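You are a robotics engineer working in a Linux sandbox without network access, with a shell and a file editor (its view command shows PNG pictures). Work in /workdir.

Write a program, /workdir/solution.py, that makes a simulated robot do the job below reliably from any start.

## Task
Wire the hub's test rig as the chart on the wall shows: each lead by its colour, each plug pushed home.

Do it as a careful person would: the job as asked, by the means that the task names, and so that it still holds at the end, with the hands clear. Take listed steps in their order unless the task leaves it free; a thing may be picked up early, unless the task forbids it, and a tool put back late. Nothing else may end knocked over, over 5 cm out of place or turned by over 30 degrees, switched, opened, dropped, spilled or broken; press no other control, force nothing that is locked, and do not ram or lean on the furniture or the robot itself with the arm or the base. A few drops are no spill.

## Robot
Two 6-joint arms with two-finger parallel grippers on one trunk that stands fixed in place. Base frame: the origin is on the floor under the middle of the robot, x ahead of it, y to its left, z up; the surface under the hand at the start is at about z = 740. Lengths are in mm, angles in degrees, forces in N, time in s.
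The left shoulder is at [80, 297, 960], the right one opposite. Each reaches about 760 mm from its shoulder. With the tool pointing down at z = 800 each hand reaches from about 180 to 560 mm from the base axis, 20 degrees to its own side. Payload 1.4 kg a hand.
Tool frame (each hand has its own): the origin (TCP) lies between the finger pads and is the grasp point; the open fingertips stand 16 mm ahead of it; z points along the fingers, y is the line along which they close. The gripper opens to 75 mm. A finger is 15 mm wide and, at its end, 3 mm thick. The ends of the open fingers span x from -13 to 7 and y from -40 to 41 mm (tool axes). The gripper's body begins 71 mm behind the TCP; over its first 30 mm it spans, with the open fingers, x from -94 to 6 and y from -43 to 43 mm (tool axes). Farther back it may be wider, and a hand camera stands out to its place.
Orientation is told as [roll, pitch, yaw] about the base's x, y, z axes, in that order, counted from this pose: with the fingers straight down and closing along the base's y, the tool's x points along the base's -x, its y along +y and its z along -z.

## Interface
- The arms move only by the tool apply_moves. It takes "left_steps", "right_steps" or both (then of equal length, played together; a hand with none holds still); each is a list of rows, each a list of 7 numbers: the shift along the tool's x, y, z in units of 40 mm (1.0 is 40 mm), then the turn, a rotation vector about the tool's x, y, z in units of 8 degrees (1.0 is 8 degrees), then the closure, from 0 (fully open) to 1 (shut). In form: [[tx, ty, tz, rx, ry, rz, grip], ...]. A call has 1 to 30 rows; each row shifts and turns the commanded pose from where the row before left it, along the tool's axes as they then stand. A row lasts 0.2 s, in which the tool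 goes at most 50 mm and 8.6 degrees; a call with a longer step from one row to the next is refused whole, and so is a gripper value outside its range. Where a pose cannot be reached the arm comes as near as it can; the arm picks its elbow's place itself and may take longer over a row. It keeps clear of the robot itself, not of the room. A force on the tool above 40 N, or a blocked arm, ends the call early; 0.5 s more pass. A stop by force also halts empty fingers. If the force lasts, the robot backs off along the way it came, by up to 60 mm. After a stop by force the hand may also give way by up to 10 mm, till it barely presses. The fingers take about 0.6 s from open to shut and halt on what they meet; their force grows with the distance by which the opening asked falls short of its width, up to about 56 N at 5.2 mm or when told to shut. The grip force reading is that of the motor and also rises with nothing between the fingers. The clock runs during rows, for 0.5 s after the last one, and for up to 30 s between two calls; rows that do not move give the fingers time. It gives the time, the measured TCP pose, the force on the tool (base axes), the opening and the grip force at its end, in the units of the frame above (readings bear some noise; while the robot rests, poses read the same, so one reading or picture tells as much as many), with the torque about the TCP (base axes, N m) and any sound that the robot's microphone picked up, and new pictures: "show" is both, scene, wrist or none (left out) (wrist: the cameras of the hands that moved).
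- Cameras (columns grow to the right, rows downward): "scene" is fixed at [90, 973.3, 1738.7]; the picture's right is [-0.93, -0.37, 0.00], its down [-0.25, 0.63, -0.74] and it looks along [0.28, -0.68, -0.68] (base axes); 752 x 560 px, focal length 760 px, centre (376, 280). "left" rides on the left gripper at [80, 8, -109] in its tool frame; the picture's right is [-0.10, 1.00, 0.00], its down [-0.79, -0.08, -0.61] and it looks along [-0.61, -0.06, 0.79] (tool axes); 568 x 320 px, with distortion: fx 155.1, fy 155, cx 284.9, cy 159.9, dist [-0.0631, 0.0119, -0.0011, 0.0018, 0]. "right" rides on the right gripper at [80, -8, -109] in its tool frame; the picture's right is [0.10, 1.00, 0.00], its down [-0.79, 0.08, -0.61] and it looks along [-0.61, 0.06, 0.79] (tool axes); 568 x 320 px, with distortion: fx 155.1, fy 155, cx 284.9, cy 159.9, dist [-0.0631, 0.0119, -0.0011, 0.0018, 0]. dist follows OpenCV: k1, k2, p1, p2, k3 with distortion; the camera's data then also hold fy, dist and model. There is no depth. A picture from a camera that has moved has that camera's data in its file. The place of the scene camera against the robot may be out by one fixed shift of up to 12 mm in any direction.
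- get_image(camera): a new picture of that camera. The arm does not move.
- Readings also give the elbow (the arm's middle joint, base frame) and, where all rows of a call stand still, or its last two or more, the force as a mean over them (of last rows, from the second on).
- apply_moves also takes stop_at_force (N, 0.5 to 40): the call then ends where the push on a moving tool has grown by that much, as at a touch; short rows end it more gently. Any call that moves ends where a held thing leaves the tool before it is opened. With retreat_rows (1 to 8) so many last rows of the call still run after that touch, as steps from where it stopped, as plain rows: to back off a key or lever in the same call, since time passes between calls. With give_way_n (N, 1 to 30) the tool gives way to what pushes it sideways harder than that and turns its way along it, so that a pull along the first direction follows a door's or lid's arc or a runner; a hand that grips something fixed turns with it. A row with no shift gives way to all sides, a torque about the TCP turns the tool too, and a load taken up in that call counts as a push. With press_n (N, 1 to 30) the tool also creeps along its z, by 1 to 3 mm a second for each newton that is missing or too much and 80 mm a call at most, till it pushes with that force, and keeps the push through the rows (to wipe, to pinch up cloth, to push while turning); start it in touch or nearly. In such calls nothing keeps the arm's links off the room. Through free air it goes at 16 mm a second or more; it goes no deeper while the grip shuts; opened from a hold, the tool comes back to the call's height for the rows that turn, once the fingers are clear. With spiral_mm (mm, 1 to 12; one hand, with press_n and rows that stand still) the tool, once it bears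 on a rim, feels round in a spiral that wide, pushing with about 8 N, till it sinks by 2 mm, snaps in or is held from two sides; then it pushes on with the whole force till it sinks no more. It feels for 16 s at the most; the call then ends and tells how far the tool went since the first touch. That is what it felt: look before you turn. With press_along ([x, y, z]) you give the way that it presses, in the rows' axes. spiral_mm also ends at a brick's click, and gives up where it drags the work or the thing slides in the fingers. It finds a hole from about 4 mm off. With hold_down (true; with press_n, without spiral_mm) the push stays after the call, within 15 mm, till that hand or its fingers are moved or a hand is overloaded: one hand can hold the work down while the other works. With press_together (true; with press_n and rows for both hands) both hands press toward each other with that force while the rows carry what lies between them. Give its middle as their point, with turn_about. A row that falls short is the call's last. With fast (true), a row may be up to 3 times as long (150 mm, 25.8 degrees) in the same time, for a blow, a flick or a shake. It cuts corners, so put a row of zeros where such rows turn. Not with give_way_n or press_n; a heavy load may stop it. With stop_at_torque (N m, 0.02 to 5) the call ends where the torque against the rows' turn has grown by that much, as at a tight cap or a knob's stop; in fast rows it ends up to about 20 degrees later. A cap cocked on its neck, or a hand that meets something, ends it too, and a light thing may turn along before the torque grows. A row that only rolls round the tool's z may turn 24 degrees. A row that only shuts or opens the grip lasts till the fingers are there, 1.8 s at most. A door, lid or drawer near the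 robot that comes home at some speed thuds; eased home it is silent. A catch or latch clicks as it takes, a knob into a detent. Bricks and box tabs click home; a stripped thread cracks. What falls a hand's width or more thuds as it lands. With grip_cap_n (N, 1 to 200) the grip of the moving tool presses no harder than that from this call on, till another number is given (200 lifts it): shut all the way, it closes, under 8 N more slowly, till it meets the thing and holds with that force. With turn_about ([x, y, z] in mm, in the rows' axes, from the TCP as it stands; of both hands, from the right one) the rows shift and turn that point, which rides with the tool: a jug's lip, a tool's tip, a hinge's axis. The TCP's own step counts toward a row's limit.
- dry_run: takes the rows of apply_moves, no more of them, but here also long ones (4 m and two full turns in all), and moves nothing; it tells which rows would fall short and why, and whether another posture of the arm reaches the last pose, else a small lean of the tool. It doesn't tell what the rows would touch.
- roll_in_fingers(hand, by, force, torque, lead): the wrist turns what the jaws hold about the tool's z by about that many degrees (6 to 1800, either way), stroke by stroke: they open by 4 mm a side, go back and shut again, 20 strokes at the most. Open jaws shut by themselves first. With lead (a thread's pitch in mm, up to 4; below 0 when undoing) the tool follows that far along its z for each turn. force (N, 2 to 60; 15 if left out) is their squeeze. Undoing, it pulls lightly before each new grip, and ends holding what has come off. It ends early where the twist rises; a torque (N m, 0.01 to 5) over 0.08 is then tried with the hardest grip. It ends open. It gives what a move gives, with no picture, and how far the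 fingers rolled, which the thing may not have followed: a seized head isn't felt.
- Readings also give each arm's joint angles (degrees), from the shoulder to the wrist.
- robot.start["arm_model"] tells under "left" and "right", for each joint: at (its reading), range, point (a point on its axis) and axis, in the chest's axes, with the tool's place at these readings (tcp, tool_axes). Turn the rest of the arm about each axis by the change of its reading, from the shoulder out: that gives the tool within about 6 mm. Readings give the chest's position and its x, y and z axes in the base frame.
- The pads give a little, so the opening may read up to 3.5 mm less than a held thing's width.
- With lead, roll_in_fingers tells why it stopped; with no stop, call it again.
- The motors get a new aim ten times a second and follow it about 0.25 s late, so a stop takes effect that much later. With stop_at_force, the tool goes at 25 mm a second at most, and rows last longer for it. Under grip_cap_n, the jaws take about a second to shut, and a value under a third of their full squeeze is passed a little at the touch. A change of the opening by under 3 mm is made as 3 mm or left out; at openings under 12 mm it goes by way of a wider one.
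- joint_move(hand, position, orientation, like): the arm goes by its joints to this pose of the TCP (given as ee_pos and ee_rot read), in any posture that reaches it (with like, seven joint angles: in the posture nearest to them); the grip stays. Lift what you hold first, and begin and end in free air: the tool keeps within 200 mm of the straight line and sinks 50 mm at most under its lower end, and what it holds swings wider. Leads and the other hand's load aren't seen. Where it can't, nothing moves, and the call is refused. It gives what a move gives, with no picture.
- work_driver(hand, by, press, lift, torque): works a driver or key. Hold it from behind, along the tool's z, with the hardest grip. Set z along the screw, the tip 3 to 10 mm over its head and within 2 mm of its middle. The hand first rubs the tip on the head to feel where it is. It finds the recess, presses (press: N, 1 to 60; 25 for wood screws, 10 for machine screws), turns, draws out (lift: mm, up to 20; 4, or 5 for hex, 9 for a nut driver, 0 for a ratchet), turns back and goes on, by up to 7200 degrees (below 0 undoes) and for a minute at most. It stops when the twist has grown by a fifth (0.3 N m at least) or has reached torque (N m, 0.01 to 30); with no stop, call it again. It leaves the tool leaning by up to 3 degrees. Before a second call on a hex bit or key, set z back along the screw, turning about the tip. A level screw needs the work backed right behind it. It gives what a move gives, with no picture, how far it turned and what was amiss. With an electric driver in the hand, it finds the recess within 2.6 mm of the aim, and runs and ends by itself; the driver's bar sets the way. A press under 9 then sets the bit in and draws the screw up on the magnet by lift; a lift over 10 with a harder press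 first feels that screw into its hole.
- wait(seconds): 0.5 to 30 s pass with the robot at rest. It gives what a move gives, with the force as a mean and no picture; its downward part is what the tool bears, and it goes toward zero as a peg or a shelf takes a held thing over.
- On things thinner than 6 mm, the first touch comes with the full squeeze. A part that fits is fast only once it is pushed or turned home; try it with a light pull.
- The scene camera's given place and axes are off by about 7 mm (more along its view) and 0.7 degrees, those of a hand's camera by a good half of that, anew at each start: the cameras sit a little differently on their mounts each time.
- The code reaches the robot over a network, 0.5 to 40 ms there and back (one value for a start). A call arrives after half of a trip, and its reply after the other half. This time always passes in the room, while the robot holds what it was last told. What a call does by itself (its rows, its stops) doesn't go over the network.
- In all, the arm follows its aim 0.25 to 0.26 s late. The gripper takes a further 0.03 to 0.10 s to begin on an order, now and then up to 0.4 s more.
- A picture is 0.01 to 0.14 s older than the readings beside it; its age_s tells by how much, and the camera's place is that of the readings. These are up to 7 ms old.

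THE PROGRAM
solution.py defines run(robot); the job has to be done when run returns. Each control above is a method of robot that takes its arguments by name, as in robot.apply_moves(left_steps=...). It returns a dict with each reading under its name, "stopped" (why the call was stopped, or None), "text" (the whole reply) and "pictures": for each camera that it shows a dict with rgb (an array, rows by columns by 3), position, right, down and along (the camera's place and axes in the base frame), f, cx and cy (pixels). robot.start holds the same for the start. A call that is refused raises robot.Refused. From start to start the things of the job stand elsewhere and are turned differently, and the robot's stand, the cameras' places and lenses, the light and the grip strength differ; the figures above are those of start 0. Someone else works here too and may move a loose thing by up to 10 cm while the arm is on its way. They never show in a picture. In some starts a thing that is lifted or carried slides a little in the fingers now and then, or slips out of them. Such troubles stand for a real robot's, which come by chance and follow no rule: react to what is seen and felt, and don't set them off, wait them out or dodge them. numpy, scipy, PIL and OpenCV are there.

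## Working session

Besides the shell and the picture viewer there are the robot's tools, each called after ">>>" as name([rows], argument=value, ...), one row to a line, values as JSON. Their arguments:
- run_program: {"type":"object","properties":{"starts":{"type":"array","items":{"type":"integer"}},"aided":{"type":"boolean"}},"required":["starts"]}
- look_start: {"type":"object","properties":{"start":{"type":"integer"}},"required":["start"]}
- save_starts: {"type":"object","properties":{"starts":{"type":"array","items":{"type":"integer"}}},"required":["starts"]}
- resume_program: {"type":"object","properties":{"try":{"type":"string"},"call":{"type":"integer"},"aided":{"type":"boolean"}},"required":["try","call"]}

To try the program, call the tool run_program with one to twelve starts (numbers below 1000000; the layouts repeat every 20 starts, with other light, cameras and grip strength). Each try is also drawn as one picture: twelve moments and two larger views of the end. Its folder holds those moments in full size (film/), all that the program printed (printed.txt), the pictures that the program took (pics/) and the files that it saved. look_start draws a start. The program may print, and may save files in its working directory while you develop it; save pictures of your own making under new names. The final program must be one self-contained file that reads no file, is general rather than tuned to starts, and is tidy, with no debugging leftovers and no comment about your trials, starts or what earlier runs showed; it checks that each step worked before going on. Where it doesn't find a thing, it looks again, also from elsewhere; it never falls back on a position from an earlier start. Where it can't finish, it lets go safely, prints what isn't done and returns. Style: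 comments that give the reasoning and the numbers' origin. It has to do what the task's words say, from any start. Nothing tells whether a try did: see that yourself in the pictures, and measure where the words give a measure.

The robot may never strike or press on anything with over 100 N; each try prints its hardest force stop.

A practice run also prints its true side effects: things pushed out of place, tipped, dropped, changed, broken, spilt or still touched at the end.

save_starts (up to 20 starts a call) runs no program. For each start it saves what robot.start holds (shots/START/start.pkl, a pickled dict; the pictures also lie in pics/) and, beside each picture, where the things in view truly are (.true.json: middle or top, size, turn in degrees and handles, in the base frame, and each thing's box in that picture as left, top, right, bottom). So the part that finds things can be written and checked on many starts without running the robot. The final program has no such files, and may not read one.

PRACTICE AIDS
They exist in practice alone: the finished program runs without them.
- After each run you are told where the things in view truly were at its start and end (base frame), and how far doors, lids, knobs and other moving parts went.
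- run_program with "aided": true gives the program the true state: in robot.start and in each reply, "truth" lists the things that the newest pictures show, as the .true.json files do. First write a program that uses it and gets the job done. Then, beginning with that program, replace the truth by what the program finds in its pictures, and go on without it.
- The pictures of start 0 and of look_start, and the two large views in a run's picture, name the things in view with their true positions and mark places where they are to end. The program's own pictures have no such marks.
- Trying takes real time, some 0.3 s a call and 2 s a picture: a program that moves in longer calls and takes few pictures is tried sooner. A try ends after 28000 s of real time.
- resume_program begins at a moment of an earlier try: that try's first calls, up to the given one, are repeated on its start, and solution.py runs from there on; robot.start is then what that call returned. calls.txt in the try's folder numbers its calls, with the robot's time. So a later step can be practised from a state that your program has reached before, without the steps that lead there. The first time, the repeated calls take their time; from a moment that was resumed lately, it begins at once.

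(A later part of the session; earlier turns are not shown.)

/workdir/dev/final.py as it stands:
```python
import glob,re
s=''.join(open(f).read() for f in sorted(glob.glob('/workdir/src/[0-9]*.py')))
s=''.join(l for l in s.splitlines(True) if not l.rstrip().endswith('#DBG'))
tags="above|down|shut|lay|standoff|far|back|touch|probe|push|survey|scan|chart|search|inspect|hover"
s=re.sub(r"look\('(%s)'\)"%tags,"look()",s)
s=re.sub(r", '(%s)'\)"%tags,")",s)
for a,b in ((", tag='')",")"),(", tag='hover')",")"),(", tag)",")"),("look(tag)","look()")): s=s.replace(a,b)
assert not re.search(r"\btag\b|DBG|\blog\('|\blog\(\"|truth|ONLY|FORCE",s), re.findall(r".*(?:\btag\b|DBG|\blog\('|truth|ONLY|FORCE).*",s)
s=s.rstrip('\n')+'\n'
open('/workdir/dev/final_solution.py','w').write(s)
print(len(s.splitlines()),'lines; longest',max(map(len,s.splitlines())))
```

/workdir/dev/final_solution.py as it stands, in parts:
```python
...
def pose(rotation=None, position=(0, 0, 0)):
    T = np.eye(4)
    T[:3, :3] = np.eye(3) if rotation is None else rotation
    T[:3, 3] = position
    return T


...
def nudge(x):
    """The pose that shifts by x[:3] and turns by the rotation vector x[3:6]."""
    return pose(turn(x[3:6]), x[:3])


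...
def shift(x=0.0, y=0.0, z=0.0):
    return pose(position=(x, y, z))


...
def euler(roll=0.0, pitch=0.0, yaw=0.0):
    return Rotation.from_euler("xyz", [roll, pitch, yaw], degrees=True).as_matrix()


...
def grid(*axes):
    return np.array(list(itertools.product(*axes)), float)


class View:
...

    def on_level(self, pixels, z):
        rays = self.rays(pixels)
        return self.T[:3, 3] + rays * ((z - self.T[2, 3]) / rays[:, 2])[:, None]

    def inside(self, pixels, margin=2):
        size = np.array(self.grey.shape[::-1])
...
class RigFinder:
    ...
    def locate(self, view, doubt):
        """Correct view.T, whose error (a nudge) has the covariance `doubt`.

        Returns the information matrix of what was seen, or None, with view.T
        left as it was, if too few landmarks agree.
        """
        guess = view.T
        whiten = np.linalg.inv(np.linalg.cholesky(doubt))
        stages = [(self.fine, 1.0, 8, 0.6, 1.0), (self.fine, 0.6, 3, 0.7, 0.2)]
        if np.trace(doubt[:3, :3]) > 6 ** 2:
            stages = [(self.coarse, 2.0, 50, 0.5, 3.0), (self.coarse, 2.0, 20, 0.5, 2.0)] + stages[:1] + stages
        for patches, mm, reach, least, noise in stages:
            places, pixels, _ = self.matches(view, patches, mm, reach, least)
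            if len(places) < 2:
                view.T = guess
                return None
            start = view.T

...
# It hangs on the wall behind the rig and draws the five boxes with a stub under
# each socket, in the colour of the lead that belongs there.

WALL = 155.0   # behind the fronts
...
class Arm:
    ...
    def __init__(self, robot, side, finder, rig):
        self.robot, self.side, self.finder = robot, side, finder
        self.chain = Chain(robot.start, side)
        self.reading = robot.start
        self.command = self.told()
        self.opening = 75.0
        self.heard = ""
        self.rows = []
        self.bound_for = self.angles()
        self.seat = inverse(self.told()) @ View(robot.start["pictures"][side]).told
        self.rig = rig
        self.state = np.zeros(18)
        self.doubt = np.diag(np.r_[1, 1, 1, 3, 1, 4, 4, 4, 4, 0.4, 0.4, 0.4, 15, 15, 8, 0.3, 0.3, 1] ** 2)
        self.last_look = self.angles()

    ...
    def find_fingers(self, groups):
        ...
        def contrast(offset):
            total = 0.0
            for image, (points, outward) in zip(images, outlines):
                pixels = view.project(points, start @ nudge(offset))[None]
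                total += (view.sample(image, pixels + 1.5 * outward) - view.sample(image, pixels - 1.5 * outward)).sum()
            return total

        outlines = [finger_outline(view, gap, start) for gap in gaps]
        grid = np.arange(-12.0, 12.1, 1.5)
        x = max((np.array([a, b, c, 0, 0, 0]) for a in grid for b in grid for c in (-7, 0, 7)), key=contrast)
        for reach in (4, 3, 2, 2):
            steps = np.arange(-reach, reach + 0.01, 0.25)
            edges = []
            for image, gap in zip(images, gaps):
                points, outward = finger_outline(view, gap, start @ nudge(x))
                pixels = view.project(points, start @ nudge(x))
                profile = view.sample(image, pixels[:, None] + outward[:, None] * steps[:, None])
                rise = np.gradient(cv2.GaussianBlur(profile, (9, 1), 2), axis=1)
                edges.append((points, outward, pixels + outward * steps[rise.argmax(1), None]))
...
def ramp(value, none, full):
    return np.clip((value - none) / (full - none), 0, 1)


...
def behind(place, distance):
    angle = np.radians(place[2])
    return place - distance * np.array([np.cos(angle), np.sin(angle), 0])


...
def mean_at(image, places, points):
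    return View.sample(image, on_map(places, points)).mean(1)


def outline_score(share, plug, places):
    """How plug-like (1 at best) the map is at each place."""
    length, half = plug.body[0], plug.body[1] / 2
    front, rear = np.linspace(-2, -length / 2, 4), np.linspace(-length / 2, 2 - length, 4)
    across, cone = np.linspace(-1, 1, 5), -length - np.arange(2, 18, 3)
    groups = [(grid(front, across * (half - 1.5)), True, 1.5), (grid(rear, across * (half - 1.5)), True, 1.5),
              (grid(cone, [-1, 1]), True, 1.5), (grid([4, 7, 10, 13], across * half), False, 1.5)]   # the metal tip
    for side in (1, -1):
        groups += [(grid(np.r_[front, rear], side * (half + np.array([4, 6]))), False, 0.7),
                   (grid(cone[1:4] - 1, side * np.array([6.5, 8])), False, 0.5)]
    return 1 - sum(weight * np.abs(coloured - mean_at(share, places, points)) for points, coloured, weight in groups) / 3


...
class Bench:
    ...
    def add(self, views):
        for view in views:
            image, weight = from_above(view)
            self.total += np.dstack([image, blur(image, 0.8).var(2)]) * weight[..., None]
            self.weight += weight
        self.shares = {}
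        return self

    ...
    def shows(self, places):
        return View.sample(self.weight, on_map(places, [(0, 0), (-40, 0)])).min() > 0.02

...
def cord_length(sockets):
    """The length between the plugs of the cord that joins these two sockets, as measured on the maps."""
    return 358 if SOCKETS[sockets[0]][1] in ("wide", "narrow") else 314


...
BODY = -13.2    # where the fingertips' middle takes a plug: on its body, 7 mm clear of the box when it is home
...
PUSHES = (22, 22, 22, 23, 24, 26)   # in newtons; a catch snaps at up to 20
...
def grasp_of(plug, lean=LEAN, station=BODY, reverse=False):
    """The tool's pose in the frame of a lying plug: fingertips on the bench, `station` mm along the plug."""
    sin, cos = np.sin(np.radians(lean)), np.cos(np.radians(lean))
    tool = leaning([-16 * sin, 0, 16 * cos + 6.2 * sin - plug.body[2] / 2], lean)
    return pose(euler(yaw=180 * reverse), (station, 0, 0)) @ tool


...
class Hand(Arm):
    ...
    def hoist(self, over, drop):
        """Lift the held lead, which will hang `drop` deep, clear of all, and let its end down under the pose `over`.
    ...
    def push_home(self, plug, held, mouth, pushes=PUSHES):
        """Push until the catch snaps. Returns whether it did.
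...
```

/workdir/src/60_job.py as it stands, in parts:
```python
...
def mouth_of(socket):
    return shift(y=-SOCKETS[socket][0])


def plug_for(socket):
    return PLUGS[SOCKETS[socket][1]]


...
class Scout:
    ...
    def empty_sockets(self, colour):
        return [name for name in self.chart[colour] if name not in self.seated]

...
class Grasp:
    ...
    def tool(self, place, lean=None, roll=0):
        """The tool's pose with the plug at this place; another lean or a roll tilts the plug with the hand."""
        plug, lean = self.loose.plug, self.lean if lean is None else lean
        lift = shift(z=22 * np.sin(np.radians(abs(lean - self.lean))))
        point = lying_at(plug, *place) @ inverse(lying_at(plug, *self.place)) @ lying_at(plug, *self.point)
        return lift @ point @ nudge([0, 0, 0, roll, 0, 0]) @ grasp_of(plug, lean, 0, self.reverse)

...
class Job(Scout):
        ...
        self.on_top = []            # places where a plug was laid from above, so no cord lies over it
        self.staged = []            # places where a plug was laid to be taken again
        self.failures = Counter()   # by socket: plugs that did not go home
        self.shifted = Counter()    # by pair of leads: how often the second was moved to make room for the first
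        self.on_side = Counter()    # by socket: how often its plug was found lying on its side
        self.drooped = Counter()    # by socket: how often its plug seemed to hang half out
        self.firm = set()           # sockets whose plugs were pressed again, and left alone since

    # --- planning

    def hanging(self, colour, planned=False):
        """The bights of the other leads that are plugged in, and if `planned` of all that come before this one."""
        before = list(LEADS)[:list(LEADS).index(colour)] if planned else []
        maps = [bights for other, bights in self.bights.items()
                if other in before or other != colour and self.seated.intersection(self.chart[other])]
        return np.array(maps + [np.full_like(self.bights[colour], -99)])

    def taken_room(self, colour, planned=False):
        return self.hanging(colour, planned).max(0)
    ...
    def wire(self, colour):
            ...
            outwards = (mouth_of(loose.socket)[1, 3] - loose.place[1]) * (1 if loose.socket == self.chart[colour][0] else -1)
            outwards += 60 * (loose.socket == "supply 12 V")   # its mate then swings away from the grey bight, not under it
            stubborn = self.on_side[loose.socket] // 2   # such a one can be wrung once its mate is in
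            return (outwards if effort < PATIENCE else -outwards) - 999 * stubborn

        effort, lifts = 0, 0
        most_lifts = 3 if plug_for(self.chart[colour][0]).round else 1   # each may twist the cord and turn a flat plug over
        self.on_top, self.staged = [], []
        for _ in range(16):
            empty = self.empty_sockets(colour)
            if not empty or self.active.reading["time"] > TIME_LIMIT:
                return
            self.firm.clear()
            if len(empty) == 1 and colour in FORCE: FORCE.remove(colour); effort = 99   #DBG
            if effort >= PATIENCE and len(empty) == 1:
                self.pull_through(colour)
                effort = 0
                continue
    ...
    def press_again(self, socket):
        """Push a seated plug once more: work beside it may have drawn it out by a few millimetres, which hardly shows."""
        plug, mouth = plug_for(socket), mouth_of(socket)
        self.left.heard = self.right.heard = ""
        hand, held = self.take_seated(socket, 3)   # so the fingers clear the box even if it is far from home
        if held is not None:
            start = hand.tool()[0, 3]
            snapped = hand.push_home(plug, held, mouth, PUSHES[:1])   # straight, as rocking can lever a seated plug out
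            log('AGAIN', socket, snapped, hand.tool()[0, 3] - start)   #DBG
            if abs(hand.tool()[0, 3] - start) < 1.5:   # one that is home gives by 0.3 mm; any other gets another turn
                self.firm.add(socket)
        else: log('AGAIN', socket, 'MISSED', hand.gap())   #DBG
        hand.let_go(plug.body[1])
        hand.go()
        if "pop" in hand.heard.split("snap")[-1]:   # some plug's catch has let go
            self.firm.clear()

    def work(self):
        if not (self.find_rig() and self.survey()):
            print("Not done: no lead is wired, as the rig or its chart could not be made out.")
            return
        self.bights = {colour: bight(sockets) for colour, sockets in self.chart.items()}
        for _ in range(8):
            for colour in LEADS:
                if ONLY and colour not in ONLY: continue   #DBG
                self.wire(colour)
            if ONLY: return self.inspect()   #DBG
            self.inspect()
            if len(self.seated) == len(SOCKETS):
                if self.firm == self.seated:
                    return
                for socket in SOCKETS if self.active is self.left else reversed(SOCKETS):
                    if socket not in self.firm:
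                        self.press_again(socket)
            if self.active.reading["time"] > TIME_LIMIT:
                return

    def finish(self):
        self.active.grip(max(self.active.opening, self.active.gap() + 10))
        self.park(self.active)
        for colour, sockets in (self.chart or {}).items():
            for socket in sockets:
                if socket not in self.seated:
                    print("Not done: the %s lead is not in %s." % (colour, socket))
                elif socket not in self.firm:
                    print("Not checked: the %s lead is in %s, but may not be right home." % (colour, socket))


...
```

```bash
cd /workdir; awk 'length>120 {print FILENAME":"FNR": "$0}' src/*.py | grep -v "#DBG"; echo; grep -n -i -E "#.*(\brun|trial|start|earlier|showed|tried)" dev/final_solution.py; python3 - <<'EOF'
import ast,collections,re
s=open('/workdir/dev/final_solution.py').read()
t=ast.parse(s)
defs=set()
for n in ast.walk(t):
    if isinstance(n,(ast.FunctionDef,ast.ClassDef)): defs.add(n.name)
    elif isinstance(n,ast.Name) and isinstance(n.ctx,ast.Store): defs.add(n.id)
    elif isinstance(n,ast.Attribute) and isinstance(n.ctx,ast.Store): defs.add(n.attr)
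    elif isinstance(n,ast.arg): defs.add(n.arg)
    elif isinstance(n,ast.alias): defs.add(n.asname or n.name)
used=set()
for n in ast.walk(t):
    if isinstance(n,ast.Name) and isinstance(n.ctx,ast.Load): used.add(n.id)
    elif isinstance(n,ast.Attribute) and isinstance(n.ctx,ast.Load): used.add(n.attr)
print('unused',defs-used)
import builtins
print('undefined',{n.id for n in ast.walk(t) if isinstance(n,ast.Name)}-defs-set(dir(builtins)))
# unused locals / args per function
for f in ast.walk(t):
    if isinstance(f,ast.FunctionDef):
        st={n.id for n in ast.walk(f) if isinstance(n,ast.Name) and isinstance(n.ctx,ast.Store)}|{a.arg for a in f.args.args}
        ld={n.id for n in ast.walk(f) if isinstance(n,ast.Name) and isinstance(n.ctx,ast.Load)}
        if st-ld-{'_','self'}: print(f.name,st-ld-{'_','self'})
EOF
```

```text
src/30_arm.py:135:         """Whether the arm takes all these poses with room to spare: in its joints, from its stand and over the boxes."""
src/45_bench.py:110:     return 1 - sum(weight * np.abs(coloured - mean_at(share, places, points)) for points, coloured, weight in groups) / 3
src/45_bench.py:209:     depth = 37 + 0.95 * np.sqrt(max((cord / 2) ** 2 - half ** 2 - 42 ** 2, 0)) * (1 - across ** np.clip(200 / half, 1.7, 4))
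src/50_hand.py:233:             lead = np.sign(step) * np.maximum(0.8 * self.LAG, np.sign(step) * (command - q) + 0.06)   # it sticks under less
src/50_hand.py:271:         held = held @ nudge(slid * [0, 0.6, 0.2, 0, 0.2, 0.5])   # the shares that agree with where sockets are then felt
src/60_job.py:115:         """Let each hand learn its own errors, map the bench on the way and read the chart. Returns whether all worked."""
src/60_job.py:264:         most = np.degrees(np.arcsin(min((loose.raised + under) / (self.width / 2 + 7), 0.5)))   # keeps them off the bench
src/60_job.py:304:         holds = [(behind(loose.place, -BODY), BODY)] + [(place, -38 - 6 * k) for k, place in enumerate(loose.cord)][1::2]
src/60_job.py:323:                 cost += 1.8 * ramp(mean_at(room, point, [(-10, 0)])[0], -6, 10) + 0.6 * mean_at(cords, point, fingers)[0]
src/60_job.py:366:         places = grid(range(-50, -222, -7), loose.place[1] + np.arange(-112, 113, 7), [np.clip(loose.place[2], -35, 35)])
src/60_job.py:393:         places = grid(range(-70, -215, -10), middle + np.arange(-160, 161, 8), grasp.place[2] - skew * np.array([1, 0.5, 0]))
src/60_job.py:413:         """The cheapest place that the hand reaches, and the tool's pose there. `haste` is what a direct grasp is worth."""
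src/60_job.py:516:         y, radius = mouth_of(mate)[1, 3], cord_length(self.chart[loose.colour]) - 48   # a slacker cord would throw a loop
src/60_job.py:520:             tool = pose(euler(yaw=-side * yaw), bend) @ shift(50) @ grasp_of(loose.plug)   # the cord bends behind its cone
src/60_job.py:605:         if pitch < 0 and self.drooped[socket] % 2 == 0:   # if it still looks so once put in anew, a cord across it deceives
src/60_job.py:633:         """Free a lead whose second plug is lost or caught: unplug the first and lift it till the whole lead hangs clear.
src/60_job.py:658:         """Take a loose lead by the middle of its cord, lift it clear of what lies over it and lay it down in the open."""
src/60_job.py:674:         hand.hoist(shift(min(place[0] - 20, -90) - goal[0, 3]) @ goal, cord_length(self.chart[colour]) + 30 + grasp.station)
src/60_job.py:687:             outwards = (mouth_of(loose.socket)[1, 3] - loose.place[1]) * (1 if loose.socket == self.chart[colour][0] else -1)
src/60_job.py:688:             outwards += 60 * (loose.socket == "supply 12 V")   # its mate then swings away from the grey bight, not under it
src/60_job.py:693:         most_lifts = 3 if plug_for(self.chart[colour][0]).round else 1   # each may twist the cord and turn a flat plug over
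src/60_job.py:726:         """Push a seated plug once more: work beside it may have drawn it out by a few millimetres, which hardly shows."""

361:    # The camera's pose is good to some 10 mm here, so the row of stubs is tried with its ends and its level shifted.
509:            # Dry runs show the stand to bar the camera within 190 and the fingers within 230 mm.
645:            if abs(aim[5] - q[5]) > 90:   # the shorter way round might run into the wrist's stop
1020:            if behind(best, 45)[0] < -12:   # or its cord would run into the rig
1121:DIP = 1.2       # a push lifts a plug's nose by about this angle, so it starts that much down
unused {'snapped', '_', 'on_level', 'run'}
undefined {'refusal'}
press_again {'snapped'}
```

```bash
cd /workdir; grep -l on_level dev/*.py; python3 - <<'EOF'
def edit(p,*pairs):
    s=open(p).read()
    for a,b in pairs:
        assert s.count(a)==1,(p,a,s.count(a))
        s=s.replace(a,b)
    open(p,'w').write(s)
edit('src/10_geometry.py',('''    def on_level(self, pixels, z):
        rays = self.rays(pixels)
        return self.T[:3, 3] + rays * ((z - self.T[2, 3]) / rays[:, 2])[:, None]

''',''))
edit('src/20_rig.py',
('''# each socket, in the colour of the lead that belongs there.
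''','''# each socket, in the colour of the lead that belongs there. Its measures and inks
# come from pictures in which the rig fixes the camera.
'''),
('''        stages = [(self.fine, 1.0, 8, 0.6, 1.0), (self.fine, 0.6, 3, 0.7, 0.2)]
''','''        # Each stage: patches, mm to the pixel, how far to search (mm), least likeness, a match's error in pixels.
        stages = [(self.fine, 1.0, 8, 0.6, 1.0), (self.fine, 0.6, 3, 0.7, 0.2)]
'''))
edit('src/30_arm.py',
('''"""Whether the arm takes all these poses with room to spare: in its joints, from its stand and over the boxes."""''',
 '''"""Whether the arm takes all these poses with room to spare in its joints, to its stand and to the boxes."""'''),
('''            # Dry runs show the stand to bar the camera within 190 and the fingers within 230 mm.
''','''            # The stand bars the camera within 190 and the fingers within 230 mm (limits as dry_run gives them).
'''),
('''        self.doubt = np.diag(np.r_[1, 1, 1, 3''','''        # The errors to expect: degrees at the six joints, then mm and degrees of the camera's seat and of the rig.
        self.doubt = np.diag(np.r_[1, 1, 1, 3'''),
('''        grid = np.arange(-12.0, 12.1, 1.5)
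        x = max((np.array([a, b, c, 0, 0, 0]) for a in grid for b in grid for c in (-7, 0, 7)), key=contrast)
''','''        span = np.arange(-12.0, 12.1, 1.5)   # three times the error that the robot's description gives
        x = max(grid(span, span, (-7, 0, 7), [0], [0], [0]), key=contrast)
'''))
edit('src/45_bench.py',
('''    return 1 - sum(weight * np.abs(coloured - mean_at(share, places, points)) for points, coloured, weight in groups) / 3
''','''    wrong = sum(weight * np.abs(coloured - mean_at(share, places, points)) for points, coloured, weight in groups)
    return 1 - wrong / 3
'''),
('''    """How plug-like (1 at best) the map is at each place."""''','''    """How plug-like (1 at best) the map is at each place: coloured on body and cone, plain all round them."""'''),
('''    depth = 37 + 0.95 * np.sqrt(max((cord / 2) ** 2 - half ** 2 - 42 ** 2, 0)) * (1 - across ** np.clip(200 / half, 1.7, 4))
''','''    taut = np.sqrt(max((cord / 2) ** 2 - half ** 2 - 42 ** 2, 0))   # how far out it would reach as a V
    depth = 37 + 0.95 * taut * (1 - across ** np.clip(200 / half, 1.7, 4))
'''))
edit('src/50_hand.py',
('''            lead = np.sign(step) * np.maximum(0.8 * self.LAG, np.sign(step) * (command - q) + 0.06)   # it sticks under less
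''','''            # A joint that has stuck needs a little more lead than it has now.
            lead = np.sign(step) * np.maximum(0.8 * self.LAG, np.sign(step) * (command - q) + 0.06)
'''),
('''        held = held @ nudge(slid * [0, 0.6, 0.2, 0, 0.2, 0.5])   # the shares that agree with where sockets are then felt
''','''        # The camera looks along the plug, so it is trusted most with what lies across its view.
        held = held @ nudge(slid * [0, 0.6, 0.2, 0, 0.2, 0.5])
'''))
edit('src/60_job.py',
('''"""Let each hand learn its own errors, map the bench on the way and read the chart. Returns whether all worked."""''',
 '''"""Let each hand learn its own errors, map the bench on the way and read the chart. Returns whether it could."""'''),
('''        most = np.degrees(np.arcsin(min((loose.raised + under) / (self.width / 2 + 7), 0.5)))   # keeps them off the bench
''','''        # Rolled farther than this, the lower finger would meet the bench.
        most = np.degrees(np.arcsin(min((loose.raised + under) / (self.width / 2 + 7), 0.5)))
'''),
('''        holds = [(behind(loose.place, -BODY), BODY)] + [(place, -38 - 6 * k) for k, place in enumerate(loose.cord)][1::2]
''','''        holds = [(behind(loose.place, -BODY), BODY)]
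        holds += [(place, -38 - 6 * k) for k, place in enumerate(loose.cord)][1::2]
'''),
('''                cost += 1.8 * ramp(mean_at(room, point, [(-10, 0)])[0], -6, 10) + 0.6 * mean_at(cords, point, fingers)[0]
''','''                cost += 1.8 * ramp(mean_at(room, point, [(-10, 0)])[0], -6, 10)
                cost += 0.6 * mean_at(cords, point, fingers)[0]
'''),
('''        places = grid(range(-50, -222, -7), loose.place[1] + np.arange(-112, 113, 7), [np.clip(loose.place[2], -35, 35)])
''','''        _, y, yaw = loose.place
        places = grid(range(-50, -222, -7), y + np.arange(-112, 113, 7), [np.clip(yaw, -35, 35)])
'''),
('''        places = grid(range(-70, -215, -10), middle + np.arange(-160, 161, 8), grasp.place[2] - skew * np.array([1, 0.5, 0]))
''','''        yaws = grasp.place[2] - skew * np.array([1, 0.5, 0])
        places = grid(range(-70, -215, -10), middle + np.arange(-160, 161, 8), yaws)
'''),
('''"""The cheapest place that the hand reaches, and the tool's pose there. `haste` is what a direct grasp is worth."""''',
 '''"""The cheapest place in reach, and the tool's pose there. `haste` is what a direct grasp next is worth."""'''),
('''        y, radius = mouth_of(mate)[1, 3], cord_length(self.chart[loose.colour]) - 48   # a slacker cord would throw a loop
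''','''        y = mouth_of(mate)[1, 3]
        radius = cord_length(self.chart[loose.colour]) - 48   # a slacker cord would throw a loop
'''),
('''            tool = pose(euler(yaw=-side * yaw), bend) @ shift(50) @ grasp_of(loose.plug)   # the cord bends behind its cone
''','''            tool = pose(euler(yaw=-side * yaw), bend) @ shift(50) @ grasp_of(loose.plug)   # it bends behind the cone
'''),
('''        if pitch < 0 and self.drooped[socket] % 2 == 0:   # if it still looks so once put in anew, a cord across it deceives
''','''        if pitch < 0 and self.drooped[socket] % 2 == 0:   # it was just put in anew, so a cord across it may deceive
'''),
('''"""Free a lead whose second plug is lost or caught: unplug the first and lift it till the whole lead hangs clear.''',
 '''"""Free a lead whose second plug is lost or caught: unplug the first and lift it till all hangs clear.'''),
('''"""Take a loose lead by the middle of its cord, lift it clear of what lies over it and lay it down in the open."""''',
 '''"""Take a loose lead by the middle of its cord, lift it clear of what lies over it and lay it in the open."""'''),
('''        hand.hoist(shift(min(place[0] - 20, -90) - goal[0, 3]) @ goal, cord_length(self.chart[colour]) + 30 + grasp.station)
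''','''        over = shift(min(place[0] - 20, -90) - goal[0, 3]) @ goal
        hand.hoist(over, cord_length(self.chart[colour]) + 30 + grasp.station)
'''),
('''            outwards = (mouth_of(loose.socket)[1, 3] - loose.place[1]) * (1 if loose.socket == self.chart[colour][0] else -1)
            outwards += 60 * (loose.socket == "supply 12 V")   # its mate then swings away from the grey bight, not under it
''','''            side = 1 if loose.socket == self.chart[colour][0] else -1
            outwards = side * (mouth_of(loose.socket)[1, 3] - loose.place[1])
            outwards += 60 * (loose.socket == "supply 12 V")   # its mate then swings away from the widest bight
'''),
('''        most_lifts = 3 if plug_for(self.chart[colour][0]).round else 1   # each may twist the cord and turn a flat plug over
''','''        most_lifts = 3 if plug_for(self.chart[colour][0]).round else 1   # each may leave a flat plug on its side
'''),
('''"""Push a seated plug once more: work beside it may have drawn it out by a few millimetres, which hardly shows."""''',
 '''"""Push a seated plug once more: work beside it may have drawn it out a little, which hardly shows."""'''),
('''            snapped = hand.push_home(plug, held, mouth, PUSHES[:1])   # straight, as rocking can lever a seated plug out
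            log('AGAIN', socket, snapped, hand.tool()[0, 3] - start)   #DBG
''','''            hand.push_home(plug, held, mouth, PUSHES[:1])   # straight, as rocking can lever a seated plug out
            log('AGAIN', socket, "snap" in hand.heard, hand.tool()[0, 3] - start)   #DBG
'''),
('''    # --- planning

''','''    # --- planning: the costs are judged weights, where 1 is about the trouble of moving a plug once more

'''),
('''        for _ in range(16):
            empty = self.empty_sockets(colour)''','''        for _ in range(16):   # two steps do as a rule; a lead that needs more than these waits for the next round
            empty = self.empty_sockets(colour)'''),
('''    def work(self):
''','''    def work(self):
        """Wire, inspect and press again, round after round, until a look finds all plugs in and none was touched since."""
'''.replace("until a look finds all plugs in and none was touched since","until all plugs are in and have stayed firm")),
('''    def finish(self):
''','''    def finish(self):
        """Open the fingers, take the hand away from the rig and tell what is left undone."""
'''),
)
EOF
bash dev/build.sh; python3 dev/final.py; awk 'length>120 {print FNR": "$0}' dev/final_solution.py; cat dev/mock.py | head -60
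```

```text
dev/core.py
dev/final_solution.py
2235 lines; longest 120
# mock.py batch start seed : runs the job's logic against recorded pictures and an ideal arm, to catch errors
from data import *
import time, dbg, copy, random
class RR: n=0; truth=None
dbg.R=RR; dbg.out=open('/tmp/mock.txt','w')
batch,s=sys.argv[1:3]; run=f'{batch}_start{s}'; random.seed(int(sys.argv[3]))
start=pickle.load(open(f'/workdir/shots/{int(s)%20}/start.pkl','rb'))
class Fake:
    Refused=RuntimeError
    def __init__(s): s.start=start
    def get_image(s,**k): pass
V=views(run,['scan'],0,36); clock=[0]
def go(self,**o):
    for r in self.rows: assert np.linalg.norm(r[:3])*40<=50 and np.linalg.norm(r[3:6])*8<=8.6 and 0<=r[6]<=1,r
    clock[0]+=0.2*len(self.rows)+0.5*bool(self.rows); self.rows=[]; RR.n+=1
    q=self.commanded(); T=self.chain.forward(q)[0]; r=dict(self.reading); sd=self.side
    r[sd+'_ee_pos']=T[:3,3].tolist(); r[sd+'_ee_rot']=C.Rotation.from_matrix(T[:3,:3]@C.FINGERS_DOWN).as_euler('xyz',degrees=True).tolist()
    j=np.zeros(7); j[C.JOINTS]=q; r[sd+'_joint angles']=j.tolist(); r[sd+'_opening']=max(self.opening,self.width); r['time']=clock[0]
    self.reading=r; self.bound_for=q
    if random.random()<0.3: self.heard+='snap'
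    return True
def look(self,tag=''):
    self.go(); v=copy.copy(min(V,key=lambda v:np.linalg.norm(v.tool[:3,3]-self.tool()[:3,3])+(80 if v.tool[0,3]<-120 else 0)))
    if tag not in('hover','search','inspect'): v.tool=self.tool(); v.T=v.tool@self.mount()
    return v
take=C.Hand.take
def take2(self,goal,opening,*a,**k):
    self.width=0; v=take(self,goal,opening,*a,**k)
    w=opening-(9 if len(a)>2 or len(a)==1 else 12); self.width=(w-0.9 if w>5 else 1)+(3 if random.random()<0.2 else 0); self.go(); return v
C.Hand.go=go; C.Hand.look=look; C.Hand.take=take2; C.Hand.width=0
pi=C.Hand.plug_in
def plug_in(self,plug,held,mouth):
    pi(self,plug,held,mouth); return self.push_home(plug,held,mouth) and random.random()<0.9
C.Hand.plug_in=plug_in
J=C.Job(Fake())
for h in (J.left,J.right):
    k=[v for v in V if v.side==h.side][-1]; h.state=k.state.copy(); h.rig=k.rig@C.inverse(C.nudge(k.state[12:]))
B=C.Bench().add(V)
def survey():
    J.chart={"red": ("hub 1", "tester C"), "green": ("hub 2", "tester A"),"purple": ("hub 4", "tester B"), "blue": ("hub 3", "tester D"),"orange": ("network LAN", "computer LAN"), "grey": ("computer USB", "hub HOST"),"white": ("supply 5 V", "hub 5 V"), "black": ("computer 12 V", "supply 12 V")}
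    for colour,sockets in J.chart.items():
        J.expected[colour]=[np.array([-100.0,C.mouth_of(n)[1,3],0]) for n in sockets]
        J.expected[colour]=J.spots(B,colour) or J.expected[colour]
    return True
J.survey=survey; J.find_rig=lambda:True; C.TIME_LIMIT=int(sys.argv[4]); C.FORCE+=['purple','white','red','orange']
import cProfile,pstats
t=time.time(); cProfile.run('J.work(); J.finish()','/tmp/prof'); print('cpu',time.time()-t,'clock',clock)
pstats.Stats('/tmp/prof').sort_stats('cumtime').print_stats(8)
```

```bash
cd /workdir/dev; (timeout 500 python3 mock.py 037 128 2 1500 2>&1 | grep -vE "^\s+[0-9]+.*core.py|^$" | tail -8) & 
mkdir -p /tmp/fin; cp final_solution.py /tmp/fin/core.py; sed 's#sys.path.insert(0,./workdir/dev.)#sys.path.insert(0,"/tmp/fin")#' data.py > /tmp/fin/data.py; sed -e "s/; C.FORCE+=.*//" -e "s/if tag not in.*inspect.): /if sys._getframe(1).f_code.co_name!='look_from': /" -e 's#/tmp/prof#/tmp/prof2#g' mock.py > /tmp/fin/mock.py; cp dbg.py /tmp/fin/; cd /tmp/fin; timeout 500 python3 mock.py 037 131 3 1500 2>&1 | grep -vE "^\s+[0-9]+.*core.py|^$" | tail -8; wait
```

```text
cpu 164.06720757484436 clock [1529.600000000007]
Sun Dec 27 00:16:11 2026    /tmp/prof2
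         43359561 function calls (43357824 primitive calls) in 164.062 seconds
   Ordered by: cumulative time
   List reduced from 445 to 8 due to restriction <8>
   ncalls  tottime  percall  cumtime  percall filename:lineno(function)
        1    0.000    0.000  164.062  164.062 {built-in method builtins.exec}
        1    0.000    0.000  164.062  164.062 <string>:1(<module>)
cpu 187.1042263507843 clock [1532.1000000000083]
Sun Dec 27 00:16:34 2026    /tmp/prof
         48994549 function calls (48984883 primitive calls) in 187.095 seconds
   Ordered by: cumulative time
   List reduced from 484 to 8 due to restriction <8>
   ncalls  tottime  percall  cumtime  percall filename:lineno(function)
        1    0.000    0.000  187.095  187.095 {built-in method builtins.exec}
        1    0.000    0.000  187.095  187.095 <string>:1(<module>)
```

```bash
cd /workdir; cp -r src old/src038; cp dev/final_solution.py solution.py; head -22 solution.py
```

```text
"""Wires the hub's test rig as the chart on the wall shows.

1. The hand cameras find the rig by the print on its front. Every later picture
   of that print corrects the arm's readings, which are off by several degrees.
2. The chart is read: which two sockets each colour joins.
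3. Lead by lead, a plug is found on a map of the bench, taken by its body,
   brought before its socket, felt into it and pushed until its catch snaps.
   Plugs that lie badly, or where a cord is going to hang, are moved first.
4. All sockets are looked at, and every plug is pushed once more. Whatever has
   come out in the meantime is put in again.
"""
import copy
import itertools
from collections import Counter

import cv2
import numpy as np
from PIL import Image, ImageDraw, ImageFont
from scipy.optimize import least_squares, linear_sum_assignment
from scipy.spatial.transform import Rotation

# ------------------------------------------------------------------ geometry
```

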